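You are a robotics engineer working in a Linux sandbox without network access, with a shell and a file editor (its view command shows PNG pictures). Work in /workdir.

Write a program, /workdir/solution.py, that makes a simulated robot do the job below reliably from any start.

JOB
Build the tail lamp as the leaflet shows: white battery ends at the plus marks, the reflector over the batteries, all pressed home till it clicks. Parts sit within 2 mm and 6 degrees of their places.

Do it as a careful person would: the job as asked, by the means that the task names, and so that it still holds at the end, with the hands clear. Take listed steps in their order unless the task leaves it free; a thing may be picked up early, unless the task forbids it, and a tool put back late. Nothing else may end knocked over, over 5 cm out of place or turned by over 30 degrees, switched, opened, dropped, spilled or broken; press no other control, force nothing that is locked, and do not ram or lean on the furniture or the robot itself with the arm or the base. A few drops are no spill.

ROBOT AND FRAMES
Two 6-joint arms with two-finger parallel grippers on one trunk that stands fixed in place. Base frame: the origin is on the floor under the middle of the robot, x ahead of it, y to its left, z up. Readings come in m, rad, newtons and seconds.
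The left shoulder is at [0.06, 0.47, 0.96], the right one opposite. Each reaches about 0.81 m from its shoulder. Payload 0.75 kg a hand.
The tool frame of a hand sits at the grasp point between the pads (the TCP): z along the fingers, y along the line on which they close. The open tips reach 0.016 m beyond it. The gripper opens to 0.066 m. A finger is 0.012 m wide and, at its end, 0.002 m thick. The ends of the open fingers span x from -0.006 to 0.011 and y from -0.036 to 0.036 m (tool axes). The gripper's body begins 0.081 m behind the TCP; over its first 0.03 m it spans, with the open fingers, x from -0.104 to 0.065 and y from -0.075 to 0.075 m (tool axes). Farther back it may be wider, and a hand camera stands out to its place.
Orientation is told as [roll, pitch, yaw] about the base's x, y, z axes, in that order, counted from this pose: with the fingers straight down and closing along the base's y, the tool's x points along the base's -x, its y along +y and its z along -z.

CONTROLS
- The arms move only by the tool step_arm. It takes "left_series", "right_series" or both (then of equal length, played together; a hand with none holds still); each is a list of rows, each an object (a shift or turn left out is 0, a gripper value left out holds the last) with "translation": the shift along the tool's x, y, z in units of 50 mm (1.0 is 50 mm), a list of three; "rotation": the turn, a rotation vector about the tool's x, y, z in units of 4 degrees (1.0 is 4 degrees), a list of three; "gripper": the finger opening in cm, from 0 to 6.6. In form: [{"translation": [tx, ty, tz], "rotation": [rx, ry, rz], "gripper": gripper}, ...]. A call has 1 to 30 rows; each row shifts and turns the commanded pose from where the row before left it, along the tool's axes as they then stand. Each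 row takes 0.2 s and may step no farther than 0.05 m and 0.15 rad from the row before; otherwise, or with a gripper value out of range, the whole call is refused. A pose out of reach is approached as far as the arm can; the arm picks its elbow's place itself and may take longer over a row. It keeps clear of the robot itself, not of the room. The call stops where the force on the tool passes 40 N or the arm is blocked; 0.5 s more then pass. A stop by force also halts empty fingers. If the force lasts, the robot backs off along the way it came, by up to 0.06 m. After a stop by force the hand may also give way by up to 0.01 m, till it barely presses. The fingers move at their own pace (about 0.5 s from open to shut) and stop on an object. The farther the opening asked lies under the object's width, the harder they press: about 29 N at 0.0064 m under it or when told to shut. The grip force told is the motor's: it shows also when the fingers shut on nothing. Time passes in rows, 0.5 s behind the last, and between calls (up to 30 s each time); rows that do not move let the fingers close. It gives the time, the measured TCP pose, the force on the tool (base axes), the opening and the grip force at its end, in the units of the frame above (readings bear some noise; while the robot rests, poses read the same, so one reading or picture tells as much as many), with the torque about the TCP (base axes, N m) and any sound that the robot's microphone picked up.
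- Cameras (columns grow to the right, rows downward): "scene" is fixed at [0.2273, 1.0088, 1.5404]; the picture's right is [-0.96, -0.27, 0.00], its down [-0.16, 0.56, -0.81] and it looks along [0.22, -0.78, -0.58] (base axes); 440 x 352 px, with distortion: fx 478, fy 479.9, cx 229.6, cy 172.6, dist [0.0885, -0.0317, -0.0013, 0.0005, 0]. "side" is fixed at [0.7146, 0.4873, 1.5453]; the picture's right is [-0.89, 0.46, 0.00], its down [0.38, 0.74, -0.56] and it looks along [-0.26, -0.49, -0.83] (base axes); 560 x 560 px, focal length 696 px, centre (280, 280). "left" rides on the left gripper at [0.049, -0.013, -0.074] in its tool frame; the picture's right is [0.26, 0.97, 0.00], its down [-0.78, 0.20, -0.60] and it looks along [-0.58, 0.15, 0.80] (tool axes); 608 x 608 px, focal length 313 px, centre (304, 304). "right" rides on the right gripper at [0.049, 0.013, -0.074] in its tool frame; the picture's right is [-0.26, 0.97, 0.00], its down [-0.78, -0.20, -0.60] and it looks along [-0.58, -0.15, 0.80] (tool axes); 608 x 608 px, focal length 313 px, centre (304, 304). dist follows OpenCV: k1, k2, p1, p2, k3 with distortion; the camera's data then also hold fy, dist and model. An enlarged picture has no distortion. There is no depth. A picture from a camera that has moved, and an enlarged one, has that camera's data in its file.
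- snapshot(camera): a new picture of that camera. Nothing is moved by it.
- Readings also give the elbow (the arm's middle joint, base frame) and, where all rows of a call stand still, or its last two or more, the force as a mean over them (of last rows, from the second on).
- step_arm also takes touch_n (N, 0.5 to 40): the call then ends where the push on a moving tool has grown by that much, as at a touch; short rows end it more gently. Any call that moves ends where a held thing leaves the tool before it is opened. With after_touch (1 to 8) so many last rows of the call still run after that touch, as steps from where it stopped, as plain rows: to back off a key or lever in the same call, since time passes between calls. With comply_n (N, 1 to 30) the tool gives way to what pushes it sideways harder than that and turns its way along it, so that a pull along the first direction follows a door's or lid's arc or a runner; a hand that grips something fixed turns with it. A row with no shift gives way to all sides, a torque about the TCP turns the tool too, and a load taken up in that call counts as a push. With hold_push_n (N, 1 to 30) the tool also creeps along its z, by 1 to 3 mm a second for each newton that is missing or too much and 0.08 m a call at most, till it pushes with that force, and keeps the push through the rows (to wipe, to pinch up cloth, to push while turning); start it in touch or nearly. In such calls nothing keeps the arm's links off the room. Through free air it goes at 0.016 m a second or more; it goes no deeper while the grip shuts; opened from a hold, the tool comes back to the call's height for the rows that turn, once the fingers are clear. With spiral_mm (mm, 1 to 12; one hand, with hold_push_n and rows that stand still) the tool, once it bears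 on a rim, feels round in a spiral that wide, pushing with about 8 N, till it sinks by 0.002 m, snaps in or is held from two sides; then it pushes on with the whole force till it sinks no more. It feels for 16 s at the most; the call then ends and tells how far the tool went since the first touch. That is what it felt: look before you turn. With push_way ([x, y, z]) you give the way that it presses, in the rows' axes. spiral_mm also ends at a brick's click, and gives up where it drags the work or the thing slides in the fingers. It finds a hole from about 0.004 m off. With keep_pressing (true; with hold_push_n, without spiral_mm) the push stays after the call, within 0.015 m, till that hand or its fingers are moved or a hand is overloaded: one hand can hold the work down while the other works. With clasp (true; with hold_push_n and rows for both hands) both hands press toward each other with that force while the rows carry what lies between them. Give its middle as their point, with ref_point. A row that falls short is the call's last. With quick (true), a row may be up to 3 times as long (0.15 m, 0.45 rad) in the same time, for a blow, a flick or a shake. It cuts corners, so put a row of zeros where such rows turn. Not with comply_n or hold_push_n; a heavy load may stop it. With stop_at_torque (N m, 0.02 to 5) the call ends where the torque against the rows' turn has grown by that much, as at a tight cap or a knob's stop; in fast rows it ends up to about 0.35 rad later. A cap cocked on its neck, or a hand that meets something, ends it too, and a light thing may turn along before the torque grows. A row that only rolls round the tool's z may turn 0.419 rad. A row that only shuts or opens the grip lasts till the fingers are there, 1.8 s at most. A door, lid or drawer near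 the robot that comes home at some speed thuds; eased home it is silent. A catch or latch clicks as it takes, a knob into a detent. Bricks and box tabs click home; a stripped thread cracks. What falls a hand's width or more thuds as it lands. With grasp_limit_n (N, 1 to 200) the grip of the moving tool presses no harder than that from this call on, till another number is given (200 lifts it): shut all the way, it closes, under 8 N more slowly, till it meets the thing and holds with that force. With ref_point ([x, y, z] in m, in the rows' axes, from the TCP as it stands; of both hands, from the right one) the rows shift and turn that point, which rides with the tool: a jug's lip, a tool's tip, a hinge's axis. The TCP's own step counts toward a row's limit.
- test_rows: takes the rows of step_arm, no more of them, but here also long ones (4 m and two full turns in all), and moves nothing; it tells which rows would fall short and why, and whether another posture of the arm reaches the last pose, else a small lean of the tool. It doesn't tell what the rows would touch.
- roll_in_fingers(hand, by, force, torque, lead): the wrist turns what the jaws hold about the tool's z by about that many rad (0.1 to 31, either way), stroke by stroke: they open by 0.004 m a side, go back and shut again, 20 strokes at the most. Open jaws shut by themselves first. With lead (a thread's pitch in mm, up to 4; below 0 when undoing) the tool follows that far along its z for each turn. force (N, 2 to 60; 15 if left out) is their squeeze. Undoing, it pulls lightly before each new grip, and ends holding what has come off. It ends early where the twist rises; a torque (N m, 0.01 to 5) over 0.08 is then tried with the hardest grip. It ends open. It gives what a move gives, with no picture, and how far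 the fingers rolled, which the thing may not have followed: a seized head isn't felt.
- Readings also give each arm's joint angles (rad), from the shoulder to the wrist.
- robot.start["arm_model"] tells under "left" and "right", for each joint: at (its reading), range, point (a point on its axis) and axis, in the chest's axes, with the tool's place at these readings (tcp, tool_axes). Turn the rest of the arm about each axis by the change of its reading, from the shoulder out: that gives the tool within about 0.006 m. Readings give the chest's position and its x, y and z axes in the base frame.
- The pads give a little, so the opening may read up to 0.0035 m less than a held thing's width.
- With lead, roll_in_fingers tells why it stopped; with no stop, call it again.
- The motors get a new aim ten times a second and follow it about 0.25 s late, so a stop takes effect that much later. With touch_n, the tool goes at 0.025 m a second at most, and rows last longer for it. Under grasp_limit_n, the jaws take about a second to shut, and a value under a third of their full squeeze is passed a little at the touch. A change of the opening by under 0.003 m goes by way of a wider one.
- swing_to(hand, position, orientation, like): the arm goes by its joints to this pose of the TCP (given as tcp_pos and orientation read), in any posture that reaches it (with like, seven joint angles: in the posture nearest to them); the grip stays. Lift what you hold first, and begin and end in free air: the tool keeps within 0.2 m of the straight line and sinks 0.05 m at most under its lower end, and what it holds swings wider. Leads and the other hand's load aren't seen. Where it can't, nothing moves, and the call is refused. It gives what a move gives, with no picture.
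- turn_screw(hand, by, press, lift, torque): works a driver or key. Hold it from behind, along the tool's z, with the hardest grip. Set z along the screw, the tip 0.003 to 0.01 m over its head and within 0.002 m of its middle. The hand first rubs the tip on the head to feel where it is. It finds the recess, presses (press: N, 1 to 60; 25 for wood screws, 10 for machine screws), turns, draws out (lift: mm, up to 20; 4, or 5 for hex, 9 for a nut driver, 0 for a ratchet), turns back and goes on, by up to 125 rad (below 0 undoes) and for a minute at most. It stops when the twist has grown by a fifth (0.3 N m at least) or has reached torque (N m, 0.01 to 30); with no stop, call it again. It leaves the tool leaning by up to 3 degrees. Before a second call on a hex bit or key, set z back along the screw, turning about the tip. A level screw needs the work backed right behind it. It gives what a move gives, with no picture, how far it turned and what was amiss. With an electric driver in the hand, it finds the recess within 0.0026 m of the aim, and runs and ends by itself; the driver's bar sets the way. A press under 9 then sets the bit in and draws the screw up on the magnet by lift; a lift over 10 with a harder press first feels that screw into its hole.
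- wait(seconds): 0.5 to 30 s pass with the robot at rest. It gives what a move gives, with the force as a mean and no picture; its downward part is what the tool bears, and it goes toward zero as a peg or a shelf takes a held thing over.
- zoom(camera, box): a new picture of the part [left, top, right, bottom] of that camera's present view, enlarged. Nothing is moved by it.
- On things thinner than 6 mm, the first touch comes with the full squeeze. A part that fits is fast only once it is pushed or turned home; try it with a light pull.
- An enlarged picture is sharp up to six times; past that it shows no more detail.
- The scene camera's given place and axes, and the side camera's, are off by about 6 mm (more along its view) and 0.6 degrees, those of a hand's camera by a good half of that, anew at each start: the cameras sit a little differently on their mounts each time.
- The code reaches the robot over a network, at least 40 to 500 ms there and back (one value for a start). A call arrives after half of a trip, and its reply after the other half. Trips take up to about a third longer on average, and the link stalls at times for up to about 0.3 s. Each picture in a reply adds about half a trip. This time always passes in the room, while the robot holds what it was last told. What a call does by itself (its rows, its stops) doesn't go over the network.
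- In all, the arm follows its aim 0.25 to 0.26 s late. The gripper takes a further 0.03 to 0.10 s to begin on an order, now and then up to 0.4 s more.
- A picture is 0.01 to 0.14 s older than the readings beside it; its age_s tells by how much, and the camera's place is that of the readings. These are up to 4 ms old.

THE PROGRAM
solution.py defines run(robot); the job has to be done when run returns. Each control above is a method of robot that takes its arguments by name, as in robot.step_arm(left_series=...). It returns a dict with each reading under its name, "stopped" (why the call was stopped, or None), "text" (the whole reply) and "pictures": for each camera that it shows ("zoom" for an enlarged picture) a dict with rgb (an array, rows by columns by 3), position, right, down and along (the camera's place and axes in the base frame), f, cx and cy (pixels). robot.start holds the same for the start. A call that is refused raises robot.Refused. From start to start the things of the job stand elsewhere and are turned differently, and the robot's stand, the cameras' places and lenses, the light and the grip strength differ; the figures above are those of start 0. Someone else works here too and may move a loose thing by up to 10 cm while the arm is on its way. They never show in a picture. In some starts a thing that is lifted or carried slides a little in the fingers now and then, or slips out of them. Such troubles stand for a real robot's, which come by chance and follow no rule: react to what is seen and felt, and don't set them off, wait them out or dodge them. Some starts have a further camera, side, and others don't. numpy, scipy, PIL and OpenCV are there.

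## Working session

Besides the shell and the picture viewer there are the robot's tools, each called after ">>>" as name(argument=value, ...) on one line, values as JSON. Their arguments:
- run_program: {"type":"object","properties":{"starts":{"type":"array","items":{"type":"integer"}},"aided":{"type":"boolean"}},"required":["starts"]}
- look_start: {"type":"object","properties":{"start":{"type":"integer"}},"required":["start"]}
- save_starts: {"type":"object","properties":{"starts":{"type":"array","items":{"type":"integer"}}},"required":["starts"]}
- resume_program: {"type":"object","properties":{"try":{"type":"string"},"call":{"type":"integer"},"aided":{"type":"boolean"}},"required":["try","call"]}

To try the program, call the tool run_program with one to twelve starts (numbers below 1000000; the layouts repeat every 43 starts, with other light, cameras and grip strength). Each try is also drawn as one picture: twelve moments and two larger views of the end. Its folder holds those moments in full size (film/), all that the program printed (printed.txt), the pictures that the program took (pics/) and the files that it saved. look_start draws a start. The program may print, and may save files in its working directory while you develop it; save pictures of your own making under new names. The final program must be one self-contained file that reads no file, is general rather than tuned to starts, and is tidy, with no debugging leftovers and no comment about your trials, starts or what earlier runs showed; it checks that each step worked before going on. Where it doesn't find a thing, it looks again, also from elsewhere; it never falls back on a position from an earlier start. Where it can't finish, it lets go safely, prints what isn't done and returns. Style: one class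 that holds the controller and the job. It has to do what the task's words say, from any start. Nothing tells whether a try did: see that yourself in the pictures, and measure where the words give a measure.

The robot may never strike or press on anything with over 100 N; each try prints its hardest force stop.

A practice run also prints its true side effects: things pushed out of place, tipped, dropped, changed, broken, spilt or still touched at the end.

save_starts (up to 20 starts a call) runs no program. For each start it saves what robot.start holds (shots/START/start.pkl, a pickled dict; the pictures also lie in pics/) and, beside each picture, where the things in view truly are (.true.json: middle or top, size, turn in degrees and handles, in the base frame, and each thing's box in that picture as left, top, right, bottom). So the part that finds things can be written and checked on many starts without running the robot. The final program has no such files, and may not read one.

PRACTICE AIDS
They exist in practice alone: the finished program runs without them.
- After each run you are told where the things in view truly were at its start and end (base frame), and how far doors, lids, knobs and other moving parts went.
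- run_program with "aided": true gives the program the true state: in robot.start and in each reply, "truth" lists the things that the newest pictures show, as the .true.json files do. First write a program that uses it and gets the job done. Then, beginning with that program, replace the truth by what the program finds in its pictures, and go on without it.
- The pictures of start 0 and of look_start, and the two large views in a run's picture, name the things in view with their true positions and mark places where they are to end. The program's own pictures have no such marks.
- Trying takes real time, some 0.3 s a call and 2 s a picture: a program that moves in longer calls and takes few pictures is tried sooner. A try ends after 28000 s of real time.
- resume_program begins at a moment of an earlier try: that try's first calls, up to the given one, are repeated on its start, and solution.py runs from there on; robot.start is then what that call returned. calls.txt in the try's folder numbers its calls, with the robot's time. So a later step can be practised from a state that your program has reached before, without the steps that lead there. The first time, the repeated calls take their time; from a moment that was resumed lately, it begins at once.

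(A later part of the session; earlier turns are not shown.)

```bash
cd /workdir; cat src/job.py
```

```text
from plan import *

# ---------------------------------------------------------------- the controller and the job

STIFFNESS = np.array([43, 265, 227, 10, 37, 10])  # N m per rad
SAG = np.array([0, 12, 6, 3.3, 3.3, 0]) / STIFFNESS  # rad per m of lever
FRICTION = np.array([4, 12, 9, 1, 1, 4]) * 1e-3  # rad that a sliding joint trails its aim
SCATTER = np.array([1.5, 3, 4, 2, 3.5, 3]) * 1e-3  # rad round the place where it comes to rest
RUN_UP = np.array([6, 8, 10, 12, 14, 14]) * 1e-3  # rad that make sure that it breaks loose
SWING, LIFT, NOD = 0, 1, 4  # the shoulder's two joints and the wrist's pitch
CARRY_HEIGHT = 50 * MM
FULL_GRIP, LIGHT_GRIP = 200, 3  # N
ROUND_RING = 64 * MM  # the opening that leaves the seal or the lens loose between the fingers
# Where the hands look from: the arm, its fingertips' x and y (mm) and its lean (degrees).
LOOKOUTS = [[(0, 300, 170, -4), (0, 370, 170, 4), (0, 440, 170, 12), (1, 300, -90, -4), (1, 370, -90, 4), (1, 440, -90, 12)],
            [(1, 250, -190, -8), (1, 360, -200, 0), (1, 460, -180, 14), (1, 370, -60, 8),
             (0, 250, 70, -8), (0, 370, 80, 8), (0, 330, 290, 0), (0, 450, 260, 14)]]


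def lifted(T, height):
    return pose(z=height) @ T


def apart(a, b):
    return np.linalg.norm(a[:2, 3] - b[:2, 3])


def turn_between(a, b):
    return abs(wrap(yaw_of(a) - yaw_of(b)))


def in_units(tolerance, miss):
    """A miss in units of a tolerance: six sizes, or six allowed deviations as columns."""
    return np.linalg.solve(np.diag(tolerance) if tolerance.ndim == 1 else tolerance, miss)


def gripper_row(opening):
    return {"gripper": float(np.clip(opening * 100, 0, 6.6))}


class LampBuilder:
    def __init__(self, robot):
        self.robot = robot
        start = robot.start
        chest = frame(np.array(start["chest axes"]).T, start["chest position"])
        self.arms = [
            SimpleNamespace(name=name, index=index, chain=chain_of(start["arm_model"][name], chest), errors=np.zeros(18),
                            lag=np.c_[np.zeros(6), SAG, FRICTION], lens=view_of(start["pictures"][name]),
                            lag_doubt=np.array([np.diag([4e-3, 0.3 * s, 0.3 * f + 1e-3]) ** 2 for s, f in zip(SAG, FRICTION)]),
                            held=None, parked=False, eye_fits=[])
            for index, name in enumerate(("left", "right"))]
        self.parts = [SimpleNamespace(name=name, kind=KINDS[name], pose=None, spot=None, home=None, fallen=False)
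                      for name in ["base"] + [s.name for s in STEPS]]
        self.lamp = self.parts[0]
        self.steps = list(STEPS)
        self.table = TABLE_GUESS
        self.sightings, self.boards, self.ground = [], {}, np.zeros((0, 2))
        self.failed_grasps, self.missed = [], []  # in the present step; the latter are places where a part was sought in vain
        self.landmark = None
        self.seated = None  # the pose in the lamp of the present step's part, once it is home
        self.note(start)
        for arm in self.arms:
            arm.aim = arm.q.copy()
            arm.eye = arm.given_eye = inv(forward(arm.chain, arm.q)[0]) @ arm.lens.read

    # ------------------------------------------------------------ moving

    def note(self, reply):
        for arm in self.arms:
            turn = Rotation.from_euler("xyz", reply[f"{arm.name}_orientation"]).as_matrix()
            q = np.array(reply[f"{arm.name}_joint angles"])[JOINTS]
            T, moves = forward(arm.chain, q)
            miss = gap(frame(turn @ TOOL_DOWN, reply[f"{arm.name}_tcp_pos"]), T)
            weight = np.array([15, 15, 15, 1, 1, 1]) ** 2
            arm.q = q + np.linalg.solve(moves.T * weight @ moves + np.eye(6), moves.T * weight @ miss)
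            arm.width = reply[f"{arm.name}_width"]
        if self.steps and self.steps[0].clicks and any(sound in str(reply.get("heard")) for sound in ("snap", "click")):
            self.seated = self.steps[0].seat

    def play(self, arm, rows, **options):
        """Run rows on one arm. Returns whether it was neither stopped nor fell short."""
        reply = self.robot.step_arm(**{f"{arm.name}_series": rows}, **options)
        self.note(reply)
        halted = reply["stopped"] or f"{arm.name} hand out of reach" in reply["text"]
        if halted:
            arm.aim = self.aim_for(arm, arm.q)
            arm.lag_doubt[:, 0, 0] += 1e-4
        return not halted

    def check_hold(self, arm):
        part = arm.held
        if part and arm.width < max(part.grasp.width - 5 * MM, 0.5 * MM):
            here, places = self.tool(arm) @ part.grip, [part.home]
            if part is not self.lamp and self.lamp.pose is not None:
                places.append(self.lamp.pose @ self.steps[0].seat @ shift(z=self.steps[0].entry / 2))
            part.pose = next((place for place in places if apart(here, place) < 10 * MM), None)
            arm.held, part.fallen = None, True
            raise RuntimeError(f"the {part.name} is not in the fingers")

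    def tool(self, arm):
        return true_tool(arm, arm.q)[0]

    def lag_terms(self, arm, q, ways):
        """What a joint's lag behind its aim grows with: a bias, the weight's lever and the way it slides."""
        return np.c_[np.ones(6), forward(arm.chain, q)[1][2], ways]

    def aim_for(self, arm, q, ways=np.zeros(6)):
        return q + (arm.lag * self.lag_terms(arm, q, ways)).sum(1)

    def drive(self, arm, aims, opening=None, speed=25 * MM):
        """Lead the joints' aims through the given angles. Returns whether nothing stopped the arm."""
        path = [arm.aim]
        for aim in aims:
            change = aim - path[-1]
            moves = forward(arm.chain, aim)[1] @ change
            count = max(np.linalg.norm(moves[:3]) / speed, np.linalg.norm(moves[3:]) / 0.1, np.abs(change).max() / 0.1)
            path += list(np.linspace(path[-1], aim, int(count) + 2)[1:])
        poses = [forward(arm.chain, aim)[0] for aim in path + path[-1:]]
        steps = [twist(inv(a) @ b) for a, b in zip(poses, poses[1:])]
        rows = [{"translation": (s[:3] / (50 * MM)).tolist(), "rotation": (s[3:] / (4 * DEG)).tolist()} for s in steps]
        if opening is not None:
            rows[0].update(gripper_row(opening))
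        arm.parked = False
        for first in range(0, len(rows), 30):
            free = self.play(arm, rows[first:first + 30])
            if free:
                arm.aim = path[min(first + 30, len(path) - 1)]
            self.check_hold(arm)
            if not free:
                return False
        return True

    def follow(self, arm, path, opening=None, speed=25 * MM, touching=False):
        """Take the joints along a path and, in free air, learn how far they trail their aims."""
        changes = np.diff([arm.q, *path], axis=0)
        ways = np.sign(changes) * (np.abs(changes) > 1e-3)
        aims = [self.aim_for(arm, q, way) for q, way in zip([arm.q, *path], [ways[0], *ways])]
        arm.lag_doubt[:, 0, 0] += (5e-4 + min(0.01 * np.abs(path[-1] - arm.q).max(), 4e-3)) ** 2
        if not self.drive(arm, aims, opening, speed):
            return False
        terms = self.lag_terms(arm, arm.q, ways[-1])
        for j in np.flatnonzero(ways[-1] * (not touching)):
            spread = arm.lag_doubt[j] @ terms[j]
            gain = spread / (terms[j] @ spread + SCATTER[j] ** 2)
            arm.lag[j] += gain * np.clip(arm.aim[j] - arm.q[j] - arm.lag[j] @ terms[j], -0.02, 0.02)
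            arm.lag_doubt[j] -= np.outer(gain, spread)
        return True

    def miss_of(self, arm, goal, point):
        """How far a point of the tool (its pose in the tool frame) is from its goal, in the goal's axes."""
        T, moves = true_tool(arm, arm.q)
        here, back = T @ point, np.kron(np.eye(2), goal[:3, :3].T)
        moves = moves[:, :6]
        moves[:3] += np.cross(moves[3:].T, here[:3, 3] - T[:3, 3]).T
        return back @ gap(goal, here), back @ moves

    def is_at(self, arm, goal, point, tolerance):
        return np.all(np.abs(in_units(tolerance, self.miss_of(arm, goal, point)[0])) < 1)

    def nudge(self, arm, goal, point, tolerance, joints=None):
        """Correct a small miss with as few joints as will do, since each one that moves adds scatter.

        Where the joints are given, the move may touch something and is slow."""
        miss, moves = self.miss_of(arm, goal, point)
        lifts = (goal[:3, :3] @ moves[:3])[2]
        miss, moves = in_units(tolerance, miss), in_units(tolerance, moves)
        choices = []
        for bits in [sum(1 << j for j in joints)] if joints else range(1, 64):
            used = (bits >> np.arange(6)) & 1
            slope = moves * used
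            change = np.linalg.solve(slope.T @ slope + 30 * np.eye(6), slope.T @ miss)
            choices.append((((miss - slope @ change) ** 2).sum() + 0.03 * ((slope * SCATTER) ** 2).sum() + 0.1 * used.sum(),
                            bits, change))
        change = min(choices)[2]
        change /= max(np.abs(change).max() / 0.08, 1)
        ways = np.sign(np.where(np.abs(lifts) > 0.1, -lifts, change)) * (change != 0)
        run_up = np.where(change * ways > RUN_UP, 0, ways * (np.minimum(change * ways, 0) - RUN_UP))
        path = [arm.q + run_up, arm.q + change]
        return self.follow(arm, path if run_up.any() else path[1:], speed=(3 if joints else 5) * MM, touching=bool(joints))

    def home_in(self, arm, goal, point, tolerance, tries=10, joints=None):
        """Nudge until the readings put a point of the tool at its goal, or the arm has been halted twice."""
        halts = 0
        for _ in range(tries):
            if halts == 2 or self.is_at(arm, goal, point, tolerance):
                break
            halts += not self.nudge(arm, goal, point, tolerance, joints)
        return self.is_at(arm, goal, point, tolerance)

    def bear_down(self, arm, force, point):
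        """Aim so that a point of the tool pushes straight down with a force."""
        here = pose(*(self.tool(arm) @ point)[:3, 3])
        lifts = self.miss_of(arm, here, point)[1][2]
        rest = self.aim_for(arm, arm.q, -np.sign(lifts) * (np.abs(lifts) > 0.1))
        return self.drive(arm, [rest - force * lifts / STIFFNESS], speed=3 * MM)

    def relax(self, arm):
        self.drive(arm, [self.aim_for(arm, arm.q)], speed=6 * MM)

    def grip(self, arm, opening, force=FULL_GRIP):
        self.play(arm, [gripper_row(opening)] + [{}] * (2 if force == FULL_GRIP else 5), grasp_limit_n=force)

    def joints(self, arm, goal):
        q = read_joints(arm, goal)
        if q is None:
            raise RuntimeError(f"a pose is out of the {arm.name} arm's reach")
        return q

    def glide(self, arm, goal, opening=None, speed=8 * MM, touching=False):
        """Move the tool along a short, nearly straight way."""
        q = self.joints(arm, goal)
        if np.abs(q - arm.q).max() > 1:
            return self.travel(arm, goal, opening)
        return self.follow(arm, [q], opening, speed, touching)

    def raised(self, arm, q, height):
        """Joint angles with the tool higher up: straight above if that is in reach, else by the shoulder alone."""
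        T, moves = true_tool(arm, q)
        above = read_joints(arm, lifted(T, height))
        return above if above is not None and np.abs(above - q).max() < 1 else q + np.eye(6)[LIFT] * height / moves[2, LIFT]

    def rise(self, arm, height):
        self.follow(arm, [self.raised(arm, arm.q, height)], speed=6 * MM, touching=True)

    def travel(self, arm, goal, opening=None):
        """Move the tool to a pose by a way that stays above the things on the table."""
        points = hand_points(arm.width)
        if arm.held:
            points = np.vstack([points, carry(arm.held.grip, corners(arm.held.kind))])

        def high(q):
            x, _, z = carry(true_tool(arm, q)[0], points).T
            front, _, top = arm.chain.trunk
            lack = (np.where(x < front + 15 * MM, top + 10 * MM, self.table + CARRY_HEIGHT) - z).max()
            return self.raised(arm, q, lack) if lack > 0 else q

        end = self.joints(arm, goal)
        for _ in range(2):
            first, last = high(arm.q), high(end)
            way = [high(q) for q in np.linspace(first, last, int(np.abs(last - first).max() / 0.15) + 2)] + [end]
            way = [q for q, before in zip(way, [arm.q] + way) if np.abs(q - before).max() > 5e-3]
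            if self.follow(arm, way or [end], opening) or self.is_at(arm, goal, np.eye(4), doubt(10, 10, 4, 4)):
                return True
            self.rise(arm, 20 * MM)
        raise RuntimeError(f"the {arm.name} arm was halted on its way")

    def park(self, arm):
        if not arm.parked:
            self.travel(arm, pinch(250, 400 * (1 - 2 * arm.index), 950, np.pi))
            arm.parked = True

    def make_room(self, arm):
        self.park(self.arms[1 - arm.index])

    # ------------------------------------------------------------ seeing

    def picture(self, arm, points=None):
        """A new view of a hand's camera, enlarged round the given points (camera frame)."""
        if points is not None:
            lens = arm.lens
            pixels = np.clip(project(lens, points), 0, lens.size)
            low, high = pixels.min(0), pixels.max(0)
            side = int(np.clip((high - low).max() + 30, 110, lens.size.min()))
            left, top = np.clip((low + high - side) / 2, 0, lens.size - side).astype(int).tolist()
            if side < 0.85 * lens.size.min():
                box = [left, top, left + side, top + side]
                return view_of(self.robot.zoom(camera=arm.name, box=box)["pictures"]["zoom"])
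        return view_of(self.robot.snapshot(camera=arm.name)["pictures"][arm.name])

    def find_fingertips(self, arm, view):
        """Measure where the hand's camera truly sits from the open fingers that it shows."""
        fingers = moved(shape([fingers_shape(arm.width).edges], []), inv(arm.given_eye))
        arm.eye_fits.append(best_fit(view, fingers, np.eye(4), np.array([2.5, 2.5, 4.5, 5, 5, 5]) * MM, tries=14))
        arm.eye = arm.given_eye @ inv(max(arm.eye_fits, key=merit).T)

    def camera(self, arm):
        return self.tool(arm) @ arm.eye

    def covers(self, arm, with_held=True):
        """The solids of the fingers and of what they hold, in the camera's frame."""
        solids = moved(fingers_shape(arm.width), inv(arm.eye)).solids
        if arm.held and with_held:
            solids += moved(arm.held.kind.form, inv(arm.eye) @ arm.held.grip).solids
        return solids

    def levels(self, part):
        """The heights over the table at which a part may lie flat."""
        return [level * MM for level in ([BOARDS[part.name][0]] if part.name in BOARDS else []) + [-part.kind.foot]]

    def record(self, arm, q, part, fit):
        """Keep a sighting of a resting part, in place of any from the same posture."""
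        if part.spot is None:
            T = true_tool(arm, q)[0] @ arm.eye @ fit.T
            height = T[2, 3] - self.table
< truncated lines 295-767 >
... shift(*arc[:2] * 3.5, step.entry + hover)

        edges = np.r_[[0.75 if step.ring else 0.45] * 2, 0.7 * step.play]
        turns = np.minimum(edges / np.r_[part.kind.half[::-1], part.kind.half.max()], 1.2 * DEG)
        within = np.diag(np.r_[step.play * MM, step.play * MM, 0, turns])
        within[:, 2] = arc * 2.2 * MM
        self.glide(arm, lifted(goal(), MM) @ inv(part.grip), speed=4 * MM)
        for _ in range(5):
            self.home_in(arm, goal(), part.grip, within)
            self.compare(arm)
            if self.is_at(arm, goal(), part.grip, 1.3 * within):
                break
        turn = (step.entry - depth - self.off_seat(arm, step)[2]) * MM / true_tool(arm, arm.q)[1][2, LIFT]
        self.follow(arm, [arm.q + turn * np.eye(6)[LIFT]], speed=1.5 * MM, touching=True)

    def press_till_click(self, arm, point):
        for force in (6, 12, 19):
            if self.seated is None:
                self.bear_down(arm, force, point)

    def press_home(self, arm, step):
        if step.clicks:
            self.press_till_click(arm, arm.held.grip)
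        else:
            self.bear_down(arm, 10, arm.held.grip)
        self.relax(arm)

    def fit_inside(self, arm, step):
        """Lower the held part into its seat and press it home. Later tries aim off along the line of sight."""
        part = arm.held
        sightline = unit((inv(part.grip) @ arm.eye)[:2, 3])
        for off in (0, 0, 1.5, -1.5, 0, 3, -3):
            self.approach(arm, step)
            seat = step.seat @ shift(*off * step.play * sightline)
            self.lower(arm, step, seat, 3.5, 4)
            if 3 < self.off_seat(arm, step)[2] < step.entry - 1.5:
                self.follow(arm, [self.joints(arm, self.lamp.pose @ seat @ inv(part.grip))], speed=1.5 * MM, touching=True)
            self.compare(arm, far=True)
            x, y, height = self.off_seat(arm, step)
            if height < max(step.entry - 1.8, 3) and max(abs(x), abs(y)) < (1.8 if height > step.entry - 4 else 3.5):
                self.press_home(arm, step)
                if not step.clicks and self.seat_seen(arm, part, step, step.entry - 1.2) is not None:
                    break
            if self.seated is not None:
                break
            if not self.leave_lamp(arm, (step.entry + 12 - min(height, step.entry)) * MM, self.lamp.kind):
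                self.press_home(arm, step)  # the part is wedged
                break
        else:
            raise RuntimeError(f"the {part.name} didn't go home")
        if part.name == "circuit board":
            self.leave_well(arm, step)
        else:
            self.let_go(arm, 6 * MM)
        if not step.clicks:
            self.seated = self.seat_seen(arm, part, step, 3.5)

    def shove(self, arm, *shifts):
        """Take the fingertips through shifts (mm) along the lamp's axes, by the two joints that hardly change their height."""
        here = frame(self.lamp.pose[:3, :3], carry(self.tool(arm), TIP))
        joints = np.eye(6)[:, [SWING, NOD]]
        slope = self.miss_of(arm, here, pose(*TIP))[1][:2] @ joints
        self.follow(arm, [arm.q + joints @ np.linalg.solve(slope, way) * MM for way in shifts], speed=3 * MM, touching=True)

    def beside_ring(self, arm, part, step):
        """Bring the open fingertips to the height of a ring on the lamp. Returns the shift (mm) to their place on it."""
        height, play = step.ring.reach
        goal = self.lamp.pose @ shift(part.grasp.point[0, 3] / MM, 0, height)
        self.home_in(arm, goal, pose(*TIP), doubt(100, play, 1e5, 1e5), 4, [LIFT])
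        return self.miss_of(arm, goal, pose(*TIP))[0][:2] / MM

    def fit_round(self, arm, step):
        """Lay the held ring on the lamp's wall, a little toward one end, and let it fall round the wall.

        Swept sideways between the open fingers, it drops at that end. Moved along, it drops at the other."""
        part, lie = arm.held, None
        self.approach(arm, step)
        back, front = (self.best_push(arm, part, step, end)[0] for end in (-1, 1))
        self.lower(arm, step, step.seat @ shift(1.8 if front + 1.5 < back else -2.5), 5, 1.5)
        self.release(arm, ROUND_RING)
        for side in (1, -1, 1, -1, 1):
            if not (lie and lie.hooked):
                middle = self.beside_ring(arm, part, step)
                self.shove(arm, *(middle + [0, side * y] for y in (9, -9, -3)))
                lie = self.lie_of(arm, part, step)
            if lie.low_end and not self.push_ring(arm, part, step, lie.low_end):
                self.draw_ring(arm, part, step, -lie.low_end * np.clip(abs(lie.along) + 5, 7, 11))
            lie = self.finish_ring(arm, part, step)
            if self.seated is not None:
                break
        self.lift_off(arm)

    def best_push(self, arm, part, step, end):
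        """The cost and the pose of the best way to push one end of a ring without turning the hand round."""
        pushes = [g for g in step.ring.pushes if g.point[0, 3] * end > 0 and turn_between(g.tool, part.grasp.tool) < 1]
        costs = pushing_costs([arm], pushes, self.lamp.pose[None], self.obstacles(self.lamp))[:, 0]
        return costs.min(), pushes[costs.argmin()]

    def push_ring(self, arm, part, step, end):
        """Push the ring's low end home with the fingers' edges. Returns False if they can't come down there."""
        lamp, (cost, push) = self.lamp, self.best_push(arm, part, step, end)
        if not np.isfinite(cost):
            return False
        start, point = lamp.pose @ push.point, inv(push.tool) @ push.point
        self.rise(arm, 30 * MM)
        self.travel(arm, lifted(start, 12 * MM) @ inv(point), 30 * MM)
        self.glide(arm, start @ inv(point), speed=4 * MM, touching=True)
        self.home_in(arm, start, point, doubt(4, 1.8, 4, 4), 3)
        path = [self.joints(arm, start @ shift(-end * x, 0, z) @ inv(point)) for x, z in ((18, 1.2), (8, 3))]
        self.follow(arm, path, speed=2.5 * MM, touching=True)
        lamp.pose, lamp.spot = lamp.pose @ shift(-end * 4), None
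        part.pose = lamp.pose @ step.seat
        return True

    def draw_ring(self, arm, part, step, way):
        """Pinch the ring lightly and draw it some way (mm) along the lamp."""
        self.beside_ring(arm, part, step)
        self.grip(arm, 0, LIGHT_GRIP)
        before = self.tool(arm)
        self.shove(arm, [way, 0])
        part.pose = self.tool(arm) @ inv(before) @ part.pose
        self.lamp.pose = self.lamp.pose @ shift(way / 2)
        self.grip(arm, ROUND_RING)

    def finish_ring(self, arm, part, step):
        """Look from above whether the seal is home. Else come down beside the ring, press a level lens home,
        and return how the ring lay."""
        def beside(more):
            return self.lamp.pose @ shift(z=step.ring.reach[0] + more - part.grasp.point[2, 3] / MM) @ part.grasp.tool

        self.rise(arm, 22 * MM)
        self.travel(arm, beside(30 if step.clicks else 45), WIDE_OPEN)
        if not step.clicks:
            self.seated = self.seat_seen(arm, part, step, 3.5)
            if self.seated is not None:
                return None
        lie = self.lie_of(arm, part, step)
        self.glide(arm, beside(16))
        self.home_in(arm, beside(16), np.eye(4), doubt(2, 3, 2, 2), 3)
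        self.glide(arm, beside(0), speed=4 * MM, touching=True)
        if step.clicks:
            lie = self.lie_of(arm, part, step)
            if lie.level:
                self.beside_ring(arm, part, step)
                self.grip(arm, 0)
                self.press_till_click(arm, inv(self.tool(arm)) @ part.pose)
                self.release(arm, ROUND_RING)
        return lie

    def fit_in(self, arm, step):
        self.travel(arm, self.lamp.pose @ step.seat @ shift(z=step.entry + 14) @ inv(arm.held.grip))
        (self.fit_round if step.ring else self.fit_inside)(arm, step)
        if self.seated is None:
            raise RuntimeError(f"the {step.name} is not down in its place")

    def locate(self, arm, part, step):
        """Measure the lamp and a part at or near its seat. Returns the view and what hides the part, if both show."""
        lamp, camera, covers, form = self.lamp, self.camera(arm), self.covers(arm, False), part.kind.form
        guess, wide = inv(camera) @ lamp.pose, 2 if step.ring else 1
        view = self.picture(arm, carry(guess, corners(lamp.kind, 10)))
        body = best_fit(view, lamp.kind.form, guess, doubt(2.5 + wide, 1.5, 0.8, 2),
                        covers + moved(form, guess @ step.seat).solids, 8 * wide)
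        covers, seat = covers + moved(lamp.kind.form, body.T).solids, body.T @ step.seat
        fit = max((best_fit(view, form, seat @ shift(z=z), doubt(wide, 1.5, 1 + wide, 1), covers, 4 * wide)
                   for z in np.linspace(0, step.entry, 3)), key=lambda fit: fit.score)
        if fit.score < part.kind.sharpness or body.score < 0.28:
            return None
        lamp.pose, lamp.spot, part.pose, part.spot, part.grip = camera @ body.T, None, camera @ fit.T, None, arm.eye @ fit.T
        return view, covers

    def locate_lens(self, arm, lens):
        """Measure the lens on the lamp and, by the mirror block under it, the lamp. Returns whether the lens shows."""
        lamp, camera, covers = self.lamp, self.camera(arm), self.covers(arm)
        guess = inv(camera) @ lens.pose
        view = self.picture(arm, carry(guess, corners(lens.kind, 12)))
        fit = best_fit(view, lens.kind.form, guess, doubt(5, 2.5, 3, 2.5), covers, 14)
        if fit.score < 0.3:
            return False
        lie = inv(lamp.pose) @ camera @ fit.T
        guess = inv(camera) @ lamp.pose @ pose(*lie[:2, 3], 0, yaw_of(lie))
        body = best_fit(view, self.landmark, guess, doubt(3, 0.3, 0.1, 1), covers + moved(lens.kind.form, fit.T).solids[1:], 10)
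        lamp.pose, lamp.spot, lens.pose = camera @ (body.T if body.score > 0.2 else guess), None, camera @ fit.T
        return True

    def lie_of(self, arm, part, step):
        """Look how a loose ring lies on the lamp: its shift along it (mm), which end is down, and whether that is
        round the wall or the whole ring is level."""
        if not (self.locate_lens(arm, part) if part.name == "lens" else self.locate(arm, part, step)):
            self.lose(part, f"the {part.name} can't be made out on the lamp")
        x, y, height, roll, pitch, _ = twist(inv(self.lamp.pose @ step.seat) @ part.pose)
        end = np.sign(pitch) * (abs(pitch) > step.ring.slant)
        return SimpleNamespace(along=x / MM, low_end=end, hooked=end and abs(y) < 1.3 * MM and abs(roll) < 1.5 * DEG,
                               level=not end and height < (step.entry - 1.2) * MM)

    def seat_seen(self, arm, part, step, height):
        """A part's pose in the lamp, if it is seen in its place with no corner above a height (mm); else None."""
        seen = self.locate(arm, part, step)
        if not seen:
            return None
        (view, covers), body = seen, inv(self.camera(arm)) @ self.lamp.pose
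        off = np.abs(carry(inv(self.lamp.pose @ step.seat) @ part.pose, corners(part.kind)) - corners(part.kind)).max(0)
        if np.any(off > np.array([2.5, 2.5, height]) * MM) or (part.name == "seal" and not shows_seal(view, body, covers)):
            return None
        return inv(body) @ best_fit(view, part.kind.form, body @ step.seat, doubt(0.7, 0.15, 0.2, 1.2), covers).T

    # ------------------------------------------------------------ the job

    def advance(self):
        """Make one move: fit the next part, or bring it or the lamp to a better place first."""
        self.survey()
        step, upright = self.steps[0], self.parts[1].kind.name == self.steps[0].name
        move = self.next_move() if upright else self.turning_move(self.parts[1])
        far = self.parts[1] if move else max(self.parts[:2], key=self.remoteness)
        pull = self.best_pull(far) if not move or self.remoteness(far) > 2 else None
        if pull:
            if self.look_at(pull[0], far, pull[1].tool):
                self.draw_nearer(pull[0], far, *pull[1:])
            return
        if not move:
            raise LookupError(f"there is no way to bring the {step.name} and the lamp together")
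        part, arm, held, taken, target = move
        if turn_between(taken, part.pose) > np.pi / 2:
            part.pose, part.spot = taken, None
        self.failed_grasps.append((arm, held, taken))
        if (target is not None or self.look_at(arm, self.lamp, step.seat @ held.tool)) and self.look_at(arm, part, held.tool):
            if part is not self.lamp and upright and not step.clicks and apart(part.pose, self.lamp.pose @ step.seat) < 5 * MM:
                self.seated = self.seat_seen(arm, part, step, 3.5)
                if self.seated is not None:
                    return
            self.pick(arm, part, held)
            if target is None:
                self.fit_in(arm, step)
            else:
                self.put_down(arm, target)
        self.failed_grasps.pop()

    def free_hand(self, arm):
        """Put back what a hand holds, unless it has clicked home, and lift the hand off."""
        if arm.held and self.seated is None:
            self.attempt(self.put_down, arm, arm.held.home)
        if arm.held:
            self.let_go(arm, 10 * MM)
        elif not arm.parked:
            self.relax(arm)
            self.grip(arm, max(arm.width + 8 * MM, 30 * MM))
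            self.rise(arm, 30 * MM)

    def attempt(self, action, *arguments):
        """Do something that may go wrong. Returns whether it went well."""
        try:
            action(*arguments)
            return True
        except (RuntimeError, ValueError, self.robot.Refused) as trouble:
            print(f"Trouble: {trouble}.")
            return False

    def do_step(self):
        """Work on the next step till it is done."""
        part, troubles = self.parts[1], 0
        self.failed_grasps, self.missed, self.seated = [], [], None
        for _ in range(18):
            if not self.attempt(self.advance):
                troubles += 1
                for arm in self.arms:
                    self.attempt(self.free_hand, arm)
            if self.seated is not None or troubles > 9:
                break
        if self.seated is None:
            raise LookupError(f"the {part.name} could not be fitted")
        self.lamp.kind = with_part(self.lamp.kind, part.name, self.seated)
        if part.name == "mirror block":
            self.landmark = moved(part.kind.form, self.seated)
        del self.steps[0], self.parts[1]

    def build(self):
        try:
            while self.steps:
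                self.do_step()
        except LookupError as trouble:
            print(f"Giving up: {trouble}.")
        for arm in self.arms:
            self.attempt(self.park, arm)
        print(f"Not done: {', '.join(step.name for step in self.steps)}." if self.steps else "The lamp is built.")


def run(robot):
    LampBuilder(robot).build()
```

```bash
cd /workdir; sed -n 294,560p src/job.py
```

```text
            height = T[2, 3] - self.table
            level = min(self.levels(part), key=lambda level: abs(level - height))
            level = height if part.fallen and height - level > 5 * MM else level
            slack = doubt(1000, 0.7, 0.3, 90) * [1, 1, 1, 20 if part.name == "battery" else 1, 1, 1]
            part.spot = SimpleNamespace(pose=T, height=level, slack=slack * (30 if part.fallen else 1))
        self.sightings = [s for s in self.sightings
                          if s.spot is not part.spot or s.arm is not arm or np.abs(s.q - q).max() > 0.03]
        self.sightings.append(SimpleNamespace(arm=arm, q=q, spot=part.spot, T=fit.T, weight=fit.weight))

    def calibrate(self):
        self.table = adjust(self.arms, self.sightings, self.table)
        for part in self.parts:
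            if part.spot and part.pose is not None:
                part.pose = part.spot.pose

    def lies(self, part):
        """The kinds that a part may show as: after a fall, some may be on another side."""
        others = [k for k in KINDS.values() if k.name.endswith(part.name) and k.name != part.kind.name]
        return [part.kind] + others * part.fallen

    def fit_fallen(self, view, camera, part, lie, fit, covers):
        """The best kind and fit, from a first pair, for a part that may have fallen onto something or onto another side."""
        if not part.fallen:
            return lie, fit
        spread = doubt(3, 5, 10, 5) * [1, 1, 1, 0.02 if part.name == "battery" else 1, 1, 1]
        fit = max(fit, best_fit(view, lie.form, fit.T, spread, covers, 24), key=merit)
        fits, lies = [(lie, fit)], self.lies(part)
        for other, yaw, roll in product(lies if len(lies) > 1 else [], (0, 90, 180, 270), (0, 180)):
            guess = fit.T @ lie.middle @ pose(yaw=yaw * DEG, roll=roll * DEG) @ inv(other.middle)
            if (camera @ guess)[2, 2] > np.cos(50 * DEG):
                fits.append((other, best_fit(view, other.form, guess, doubt(1.5, 1.5, 3, 2), covers, 3)))
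        return max(fits, key=lambda pair: pair[1].count * (pair[1].score - 0.15))

    def lose(self, part, message):
        """Forget where a part is, so that it is sought anew."""
        part.pose, part.spot, part.fallen = None, None, True
        raise RuntimeError(message)

    def sight(self, arm, part, far):
        """Find a resting part near its known pose, from afar or close by. Returns whether it is there."""
        camera, covers, lie = self.camera(arm), self.covers(arm), part.kind
        guess = inv(camera) @ part.pose
        view = self.picture(arm, carry(guess, corners(lie, 16 if far else 5)))
        fits = [best_fit(view, lie.form, guess, doubt(4, 2.5, 1.2, 2.5) if far else doubt(1.5, 1, 0.7, 1), covers, 4)]
        if far or fits[0].score < lie.sharpness + 0.05:
            middle = part.pose[:2, 3]
            for _, place in likely_places(view, camera, clear_of(view, covers), lie, part.pose[2, 3],
                                          middle - 25 * MM, middle + 25 * MM, 1):
                if (lie.turnable or part.name in ("base", "lens")) and turn_between(place, part.pose) > np.pi / 2:
                    place = place @ pose(yaw=np.pi)
                fits.append(best_fit(view, lie.form, inv(camera) @ place, doubt(3.5, 3, 1.5, 6), covers, 6))
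        lie, fit = self.fit_fallen(view, camera, part, lie, max(fits, key=merit), covers)
        if fit.score < lie.sharpness or fit.count < 40 or (lie is not part.kind and not far):
            return False
        seen = camera @ fit.T
        if lie is not part.kind or apart(seen, part.pose) > (12 if far else 4) * MM or turn_between(seen, part.pose) > 5 * DEG:
            part.kind, part.spot = lie, None
        self.record(arm, arm.q, part, fit)
        self.calibrate()
        part.pose = self.camera(arm) @ fit.T
        return True

    def search_area(self, part, attempt):
        """The corners of the area to search. It ends short of the leaflet, whose drawn reflector is much like the real one."""
        if len(self.ground):
            far = max(self.ground[:, 0].max() + 0.05, 0.59) + 0.025 * attempt
        else:
            far = 0.59 if part.name == "reflector" else 0.67
        return np.array([[0.1, -0.4], [far, 0.45]])

    def candidates(self, arm, view, part, attempt):
        """Things in a view that have a part's colours and, enlarged, its edges."""
        camera, covers, found = self.camera(arm), self.covers(arm), []
        clear, area, lenient = clear_of(view, covers), self.search_area(part, attempt), attempt > 0 or len(self.ground) > 0
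        for sought, level in product(self.lies(part), self.levels(part)[:1 + lenient]):
            for likeness, place in likely_places(view, camera, clear, sought, self.table + level, *area, 3):
                taken = any(other.pose is not None and apart(other.pose, place) < 12 * MM
                            for other in self.parts if other.name in (part.name, "lens"))
                if likeness < sought.likeness - 0.1 * lenient or taken or self.is_seated(part, place):
                    continue
                guess = inv(camera) @ place
                close = self.picture(arm, carry(guess, corners(sought, 8)))
                ends = [guess, guess @ pose(yaw=np.pi)] if part.name in ("base", "lens") else [guess]
                fit = max((best_fit(close, sought.form, end, doubt(6, 10, 4, 6), covers, 5) for end in ends), key=merit)
                lie, fit = self.fit_fallen(close, camera, part, sought, fit, covers)
                score = fit.score - 0.08 * sum(apart(miss, camera @ fit.T) < 20 * MM for miss in self.missed)
                if score > lie.sharpness and fit.count > 60:
                    found.append(SimpleNamespace(arm=arm, q=arm.q, fit=fit, pose=camera @ fit.T, kind=lie, level=level,
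                                                 worth=score + likeness))
        return found

    def is_seated(self, part, place):
        """Whether a place is that of a like part that already sits in the lamp."""
        return self.lamp.pose is not None and any(apart(self.lamp.pose @ s.seat, place) < 9 * MM and s.name == part.name
                                                  for s in STEPS[:len(STEPS) - len(self.steps)])

    def survey(self):
        """Look over the table for every part whose place is unknown, from other lookouts too if need be."""
        for attempt, lookouts in enumerate(LOOKOUTS * 2):
            missing = [part for part in self.parts if part.pose is None]
            if not missing:
                return
            found, looks = {part.name: [] for part in missing}, []
            for index, x, y, lean in lookouts:
                arm, lookout = self.arms[index], pinch(x, y, 1040 - 40 * (attempt // 2), np.pi, lean * DEG)
                if read_joints(arm, lookout) is None:
                    continue
                self.make_room(arm)
                self.travel(arm, lookout, WIDE_OPEN)
                view = self.picture(arm)
                if len(arm.eye_fits) < 3:
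                    self.find_fingertips(arm, view)
                looks.append((view, arm, arm.q, self.covers(arm)))
                for name, part in {part.name: part for part in missing}.items():
                    found[name] += self.candidates(arm, view, part, attempt)
            for part in missing:
                self.identify(part, found[part.name])
            self.calibrate()
            for part in missing:
                self.map_round(part)
            if len(missing) == len(STEPS) + 1 and len(self.ground):
                self.widen_ground([(view, true_tool(arm, q)[0] @ arm.eye, covers) for view, arm, q, covers in looks])
        missing = [part.name for part in self.parts if part.pose is None]
        if missing:
            raise LookupError(f"not found: {', '.join(missing)}")

    def identify(self, part, found):
        """Take the best of the candidates for a part, with those that show the same thing."""
        def same(a, b):
            turn = turn_between(a.pose, b.pose)
            turn = min(turn, np.pi - turn) if a.kind.turnable else turn
            return a.kind is b.kind and apart(a.pose, b.pose) < (20 if a.arm is b.arm else 60) * MM and turn < 15 * DEG

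        if not found:
            return
        best = max(found, key=lambda a: a.worth + 0.04 * min(sum(same(a, b) for b in found), 3))
        part.kind, part.pose, part.spot = best.kind, best.pose, None
        alike = [best] + [other for other in found if same(best, other) and other is not best]
        found[:] = [other for other in found if not same(best, other)]
        for other in alike:
            if turn_between(other.pose, best.pose) > np.pi / 2:
                flip = np.kron(np.eye(2), np.diag([-1, -1, 1]))
                other.fit.T, other.fit.weight = other.fit.T @ pose(yaw=np.pi), flip @ other.fit.weight @ flip
            self.record(other.arm, other.q, part, other.fit)
        if not len(self.ground):
            part.spot.height = best.level

    def map_round(self, part):
        """Note the board under a part, and that there is table under both and toward the robot."""
        if part.pose is None:
            return
        things = [(part.pose, part.kind.half)]
        if part.name in ("battery", "circuit board") and part.spot.height > 12 * MM and not part.fallen:
            _, middle, half = BOARDS[part.name]
            things.append((pose(*part.pose[:3, 3], yaw_of(part.pose)) @ shift(*middle), np.array(half, float)))
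            self.boards[part.name] = (*things[-1], self.table + 10 * MM)
        for T, half in things:
            self.ground = np.vstack([self.ground, carry(T, np.c_[outline(*half), np.zeros(4)] * MM)[:, :2]])
        near, right, left = self.ground[:, 0].min(), self.ground[:, 1].min(), self.ground[:, 1].max()
        self.ground = np.vstack([self.ground, [near, right], [near, left]])

    def widen_ground(self, looks):
        """Extend the known ground to the left as far as the views show bare table."""
        near, left = self.ground[:, 0].min(), self.ground[:, 1].max()
        xs, ys = near + np.arange(5, 215, 4) * MM, left + np.arange(20, 180, 4) * MM
        clean = bare_table(looks, np.stack(np.meshgrid(xs, ys, [self.table]), -1)[:, :, 0]).all(1)
        end = ys[np.argmin(np.r_[clean[:-1], False])] - 35 * MM
        if end > left:
            self.ground = np.vstack([self.ground, [near, end], [xs[-1] - 35 * MM, end]])

    def measure_held(self, arm, view=None):
        """Measure how the held part lies in the fingers. A slide counts only if the part is as plain as at first."""
        part, covers = arm.held, self.covers(arm, False)
        guess = inv(arm.eye) @ part.grip
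        view = view or self.picture(arm, carry(guess, corners(part.kind, 5)))
        first = part.plainness is None
        plain = part.kind.sharpness + 0.08 if first else 0.85 * part.plainness
        fit = best_fit(view, part.kind.form, guess, doubt(1.5, 1.2, 2, 1) if first else doubt(0.25, 0.25, 0.4, 0.2), covers, 1 + 4 * first)
        if fit.score < plain:
            across = np.abs(part.grasp.tool[:3, 1])
            slid = best_fit(view, part.kind.form, guess, np.r_[(4 - 3 * across) * MM, (1.5 + 7 * across) * DEG], covers, 16)
            if slid.score > (fit.score if first else max(plain, 1.25 * fit.score)):
                fit = slid
        if fit.score < 0.75 * part.kind.sharpness:
            raise RuntimeError(f"the {part.name} can't be made out in the fingers")
        if first:
            part.plainness = fit.score
        if first or fit.score > plain:
            part.grip = arm.eye @ fit.T

    def compare(self, arm, far=False):
        """Measure the held part and the lamp in one picture. Through the lens, the mirror block marks the lamp."""
        part, lamp, camera = arm.held, self.lamp, self.camera(arm)
        guess = inv(camera) @ lamp.pose
        view = self.picture(arm, np.vstack([carry(inv(arm.eye) @ part.grip, corners(part.kind)),
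                                            carry(guess, corners(lamp.kind))]))
        red_on_red = part.name == "reflector" and (inv(lamp.pose) @ self.tool(arm) @ part.grip)[2, 3] < (lamp.kind.top + 7) * MM
        if not red_on_red:
            self.measure_held(arm, view)
        spread = doubt(2.5, 1.2, 0.6, 1.2) if far else doubt(1.2, 0.6, 0.3, 0.6)
        if part.name == "lens":
            covers = self.covers(arm, False) + moved(part.kind.form, inv(arm.eye) @ part.grip).solids[1:]
            for spread, tries, good in ((spread * [1, 1, 0.3, 0.3, 0.3, 0.3], 3, 0.2), (doubt(6, 0.4, 0.2, 2), 24, 0.27)):
                fit = best_fit(view, self.landmark, guess, spread, covers, tries)
                if fit.score > good and fit.count > 60:
                    lamp.pose, lamp.spot = camera @ fit.T, None
                    break
            return
        fit = best_fit(view, lamp.kind.form, guess, spread, self.covers(arm), 3)
        if fit.score < 0.33:
            fit = max(fit, best_fit(view, lamp.kind.form, guess, doubt(6, 1.2, 0.6, 4), self.covers(arm), 24), key=merit)
        if fit.score < 0.25 or fit.count < 30:
            self.lose(lamp, "the lamp is not where it was")
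        lamp.pose, lamp.spot = camera @ fit.T, None

    # ------------------------------------------------------------ planning

    def obstacles(self, part):
        others = [(other.pose, other.kind.half, other.pose[2, 3] + other.kind.top * MM)
                  for other in self.parts if other is not part]
        return others + list(self.boards.values())

    def handling(self, part):
        """The places where a part lies or may be put, and for each arm and grasp the cost of holding it there."""
        obstacles, grasps = self.obstacles(part), GRASPS[part.kind.name]
        own = [part.pose, part.pose @ pose(yaw=np.pi)] if part.kind.turnable else [part.pose]
        places = np.concatenate([own, free_places(part.kind, self.ground, obstacles, self.table)])
        costs = holding_costs(self.arms, grasps, places)
        below = [thing for thing in obstacles if clearance(part.pose[:3, 3], [thing]) > 0]
        below += [(np.eye(4), np.full(2, np.inf), self.table - 4 * MM)] * part.fallen
        costs[:, :len(own)] += np.tile([[crowding(g, place, below) for place in own] for g in grasps], (2, 1))
        for row, (arm, g) in enumerate((arm, g) for arm in self.arms for g in grasps):
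            for failed_arm, failed, place in self.failed_grasps:
                alike = np.allclose(failed.point[:2], g.point[:2]) and abs(failed.tool[:3, 1] @ g.tool[:3, 1]) > 0.9
                costs[row] += 0.5 * (failed_arm is arm and failed is g)
                costs[row, :len(own)] += 1.2 * (alike and apart(place, part.pose) < 15 * MM)
            if part is self.lamp and not g.fits and len(self.steps) < len(STEPS) - 2:
                costs[row] = np.inf
        return places, costs, len(own)

    def choice(self, part, row):
        grasps = GRASPS[part.kind.name]
        return self.arms[row // len(grasps)], grasps[row % len(grasps)]

    def fetching(self, part):
        """For each arm and grasp, the cost of getting a part so into the hand, and the first move toward that."""
        places, costs, own = self.handling(part)
        start = costs[:, :own].argmin(1)
        direct = costs[:, :own].min(1)
        firsts = [(row, places[start[row]], None) for row in range(len(costs))]
        if len(places) == own:
            return direct, firsts
        carried = direct[:, None] + costs[:, own:] + MOVE_COSTS[part.name]
        carrier = carried.argmin(0)
        if part.name == "lens" and self.is_on_lamp(part, 25 * MM):
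            direct = np.full(len(direct), np.inf)  # it hides the lamp, so it goes by way of the table
        relayed = carried.min(0) + costs[:, own:]
        for row, stop in enumerate(relayed.argmin(1)):
            if relayed[row, stop] < direct[row]:
                firsts[row] = (carrier[stop], places[start[carrier[stop]]], places[own + stop])
        return np.minimum(direct, relayed.min(1)), firsts

    def next_move(self):
        """The first move of the cheapest way through the steps that are left: the part, the arm, the grasp,
        the part's pose as it is to be taken, and the place to put it (None for its seat)."""
        places, carrying, _ = self.handling(self.lamp)
        value = np.zeros(len(places))
```

```bash
cd /workdir; sed -n 560,770p src/job.py
```

```text
        value = np.zeros(len(places))
        for step, part in zip(self.steps[::-1], self.parts[:0:-1]):
            fetch, firsts = self.fetching(part)
            grasps = GRASPS[part.kind.name]
            fitting = holding_costs(self.arms, grasps, places @ step.seat, step.care) + fetch[:, None]
            fitting[~np.tile([g.fits for g in grasps], 2)] = np.inf
            if step.ring:
                fitting[:, 0] += np.tile([crowding(g, places[0] @ step.seat, self.boards.values()) for g in grasps], 2)
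                pushing = pushing_costs(self.arms, step.ring.pushes, places, self.obstacles(self.lamp))
                ways = [int(turn_between(g.tool, step.ring.pushes[0].tool) > 1) for g in grasps]
                fitting += np.minimum(pushing.reshape(2, 2, -1, len(places)).min(2)[:, ways] / 2, 2.5).reshape(fitting.shape)
            if self.lamp.fallen and (places[0, 2, 3] > self.table + 6 * MM or places[0, 2, 2] < np.cos(3 * DEG)):
                fitting[:, 0] = np.inf
            value = value + np.minimum(fitting.min(0), 200 if step is not self.steps[0] else np.inf)
            row, taken, target = firsts[fitting[:, 0].argmin()]
            move = (part, *self.choice(part, row), taken, target)
            for _ in range(0 if self.is_on_lamp(part, 15 * MM) and step is self.steps[0] else 2):
                onward = carrying + value
                moving = carrying + onward.min(1)[:, None] + MOVE_COSTS["base"]
                if moving[:, 0].min() < value[0]:
                    row = moving[:, 0].argmin()
                    move = (self.lamp, *self.choice(self.lamp, row), places[0], places[onward[row].argmin()])
                value = np.minimum(value, moving.min(0))
        return move if np.isfinite(value[0]) else None

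    def turning_move(self, part):
        """The first move toward laying a part down a quarter turn nearer to its right side."""
        fetch, firsts = self.fetching(part)
        grasps, obstacles = GRASPS[part.kind.name], self.obstacles(part)
        places = free_places(KINDS[part.name], self.ground, obstacles, self.table)
        places = places @ shift(-part.kind.top / 2, 0, part.kind.half[0]) @ pose(pitch=np.pi / 2)
        costs = holding_costs(self.arms, grasps, places) + fetch[:, None]
        costs[~np.tile([g.fits for g in grasps], 2)] = np.inf
        if not np.isfinite(costs).any():
            return None
        row, column = min(zip(*np.unravel_index(costs.argsort(None)[:80], costs.shape)),
                          key=lambda at: costs[at] + crowding(self.choice(part, at[0])[1], places[at[1]], obstacles))
        row, taken, target = firsts[row]
        return part, *self.choice(part, row), taken, places[column] if target is None else target

    def remoteness(self, part):
        return holding_costs(self.arms, GRASPS[part.kind.name], part.pose[None]).min()

    def best_pull(self, part):
        """The arm, the closed fingers' pose on a part and the place to slide it to, where a grasp reaches it better."""
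        obstacles = self.obstacles(part)
        pulls = [grasp(0, part.kind.top, yaw, lean, 0) for yaw in range(0, 360, 30) for lean in (0, 16, 28, 38, 46)]
        ways = np.array([(r * np.cos(a), r * np.sin(a), 0) for r in (30, 45, 60, 80, 100) for a in np.arange(24) * 15 * DEG]) * MM
        ends, halfway = (np.array([pose(*share * way) @ part.pose for way in ways]) for share in (1, 0.5))
        free = has_room(part.kind, ends, self.ground, obstacles, (6, 12)) & has_room(part.kind, halfway, self.ground, obstacles, (2, 2))
        costs = holding_costs(self.arms, pulls, np.concatenate([[part.pose], ends]))
        remote = holding_costs(self.arms, GRASPS[part.kind.name], ends).min(0)
        costs = (costs[:, :1] + costs[:, 1:] + np.tile([crowding(g, part.pose, obstacles) for g in pulls], 2)[:, None]
                 + 3 * remote + 10 * np.linalg.norm(ways, axis=1))
        costs[:, ~free | (remote > self.remoteness(part) - 0.3)] = np.inf
        row, column = np.unravel_index(costs.argmin(), costs.shape)
        if not np.isfinite(costs[row, column]):
            return None
        return self.arms[row // len(pulls)], pulls[row % len(pulls)], ends[column]

    # ------------------------------------------------------------ handling

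    def look_at(self, arm, part, tool_in_part):
        """Look at a part from above a pose of the tool. Returns whether it lay where it was thought to."""
        expected, lie = part.pose, part.kind
        lack = part.kind.top * MM + 45 * MM - carry(tool_in_part, TIP)[2]
        self.make_room(arm)
        for more in (0, 50 * MM):
            self.travel(arm, lifted(expected @ tool_in_part, lack + more), WIDE_OPEN)
            if self.sight(arm, part, far=True):
                return part.kind is lie and apart(part.pose, expected) < 20 * MM and turn_between(part.pose, expected) < 12 * DEG
        self.missed.append(expected)
        self.lose(part, f"the {part.name} is not where it was")

    def touch_down(self, arm, goal, point, depth):
        """Lower a point of the tool past a goal, by some depth at most, till something bears it there."""
        for below in np.arange(2.5 * MM, depth, 3 * MM):
            self.glide(arm, lifted(goal, -below) @ inv(point), speed=3 * MM, touching=True)
            if 2 * MM - below < (self.tool(arm) @ point - goal)[2, 3] < 1.5 * MM:
                return

    def reach_round(self, arm, part, held):
        """Lower the open fingers beside a part, but not as far as the base under it. Returns whether they got there."""
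        goal, point = part.pose @ held.point, inv(held.tool) @ held.point
        if self.is_on_lamp(part):
            goal = lifted(goal, max((self.lamp.pose - part.pose)[2, 3] + 6.2 * MM - held.low, 0))
        elif part.spot.height + held.low < 2 * MM and part.pose[2, 2] > np.cos(4.5 * DEG):
            self.touch_down(arm, lifted(goal, -held.low), point, 9 * MM)
            self.relax(arm)
            return self.is_at(arm, lifted(goal, -held.low), point, doubt(5, 2.5, 4, 4))
        self.glide(arm, lifted(goal, 0.5 * MM) @ inv(point), speed=4 * MM, touching=True)
        short = (self.tool(arm) @ point - goal)[2, 3]
        if short > 3.5 * MM:
            self.glide(arm, lifted(goal, -min(short - 2 * MM, 5 * MM)) @ inv(point), speed=4 * MM, touching=True)
        return (self.is_at(arm, goal, point, doubt(5, 4.5, 4, 4))
                and self.home_in(arm, goal, point, doubt(2.8, DEPTH_PLAY.get(part.name, 1) + part.fallen, 2.5, 2.5), 8))

    def pick(self, arm, part, held):
        """Take a part up with a grasp and measure it in the fingers."""
        point = inv(held.tool) @ held.point
        hover = part.kind.top * MM - held.point[2, 3] + 7 * MM

        def above(height):
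            return lifted(part.pose @ held.point, height)

        self.glide(arm, above(hover) @ inv(point))
        self.home_in(arm, above(hover), point, doubt(2, 3, 1.5, 1.5))
        if not self.sight(arm, part, far=False):
            raise RuntimeError(f"the {part.name} can't be made out from close by")
        if held.width + 14 * MM < WIDE_OPEN:
            self.grip(arm, held.width + 14 * MM)
        self.home_in(arm, above(hover), point, doubt(1, 3, 1.2, 1))
        if not self.reach_round(arm, part, held):
            raise RuntimeError(f"the fingers didn't get round the {part.name}")
        slid = twist(held.tool @ inv(self.tool(arm)) @ part.pose)
        across = np.abs(held.tool[:3, 1]) > 0.7
        part.grip = inv(held.tool) @ untwist(slid * np.r_[~across, across])
        self.grip(arm, 0)
        if abs(arm.width - held.width + MM) > 3 * MM or arm.width < 0.5 * MM:
            part.spot, part.fallen = None, True
            raise RuntimeError(f"the fingers didn't close on the {part.name}")
        arm.held, part.home, part.grasp, part.spot, part.plainness = part, part.pose, held, None, None
        self.rise(arm, 25 * MM)
        self.measure_held(arm)

    def draw_nearer(self, arm, part, pull, end):
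        """Slide a part over the table with the closed fingertips pressed on its top."""
        way, point = end[:3, 3] - part.pose[:3, 3], inv(pull.tool) @ pull.point
        start = part.pose @ pull.point
        self.glide(arm, lifted(start, 8 * MM) @ inv(point), 0)
        self.home_in(arm, lifted(start, 8 * MM), point, doubt(1.5, 3, 3, 3), 4)
        self.touch_down(arm, start, point, 17 * MM)
        start = lifted(start, (self.tool(arm) @ point - start)[2, 3] - 12 * MM)
        path = [self.joints(arm, pose(*share * way) @ start @ inv(point)) for share in np.linspace(0, 1, 5)]
        self.follow(arm, path, speed=6 * MM, touching=True)
        part.pose, part.spot = pose(*way) @ part.pose, None
        self.relax(arm)
        self.rise(arm, 25 * MM)
        self.look_at(arm, part, pull.tool)

    def is_on_lamp(self, part, margin=0.0):
        return part is not self.lamp and clearance(part.pose[:3, 3], [(self.lamp.pose, self.lamp.kind.half, 0)]) < margin

    def release(self, arm, opening):
        self.relax(arm)
        if arm.held:
            arm.held.pose, arm.held = self.tool(arm) @ arm.held.grip, None
        self.grip(arm, opening)

    def lift_off(self, arm):
        self.rise(arm, 22 * MM)
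        self.follow(arm, [self.raised(arm, arm.q, 25 * MM)], WIDE_OPEN)

    def let_go(self, arm, room):
        """Open the fingers by some room and lift them off."""
        self.release(arm, arm.held.grasp.width + room)
        self.lift_off(arm)

    def leave_lamp(self, arm, height, lamp_kind):
        """Lift the hand. Returns whether the lamp stayed; if it came along, it is set down again."""
        low = arm.q
        self.rise(arm, height)
        guess = inv(self.camera(arm)) @ self.lamp.pose
        view = self.picture(arm, carry(guess, corners(lamp_kind, 8)))
        if best_fit(view, lamp_kind.form, guess, doubt(3, 1.5, 0.8, 2), self.covers(arm), 8).score > 0.28:
            return True
        self.follow(arm, [low], speed=3 * MM, touching=True)
        return False

    def leave_well(self, arm, step):
        """Draw the fingers out of the narrow gaps round the circuit board."""
        width = arm.held.grasp.width
        for room in (0.9, 0.3, 1.6, 0.6, 0):
            self.release(arm, width + room * MM)
            if self.leave_lamp(arm, 18 * MM, with_part(self.lamp.kind, step.name, step.seat)):
                break
        self.lift_off(arm)

    def put_down(self, arm, place):
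        part = arm.held
        self.travel(arm, lifted(place, 14 * MM) @ inv(part.grip))
        self.measure_held(arm)
        self.home_in(arm, lifted(place, 7 * MM), part.grip, doubt(1.5, 2.5, 1.5, 2), 6)
        self.touch_down(arm, place, part.grip, 9 * MM)
        self.let_go(arm, 10 * MM)
        part.pose = pose(*part.pose[:2, 3], place[2, 3], yaw_of(part.pose))
        if place[2, 2] < 0.5 or not self.sight(arm, part, far=True):
            part.pose = None

    def approach(self, arm, step):
        """Measure the held part against the lamp and bring it over its seat, at a safe height."""
        self.compare(arm, far=True)
        self.home_in(arm, self.lamp.pose @ step.seat @ shift(z=step.entry + 14), arm.held.grip, doubt(2.5, 14, 2, 2), 4)

    def off_seat(self, arm, step):
        """The held part's shift (mm) from its seat."""
        return -self.miss_of(arm, self.lamp.pose @ step.seat, arm.held.grip)[0][:3] / MM

    def lower(self, arm, step, seat, hover, depth):
        """Line the held part up at a height (mm) over what guides it, and lower it to a depth under that.

        The shoulder alone lowers it, along an arc from which it can't stray."""
        part, lamp = arm.held, self.lamp
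        arc = self.miss_of(arm, lamp.pose @ seat, part.grip)[1][:, LIFT]
        arc /= arc[2]

        def goal():
            return lamp.pose @ seat @ shift(*arc[:2] * 3.5, step.entry + hover)

        edges = np.r_[[0.75 if step.ring else 0.45] * 2, 0.7 * step.play]
        turns = np.minimum(edges / np.r_[part.kind.half[::-1], part.kind.half.max()], 1.2 * DEG)
```

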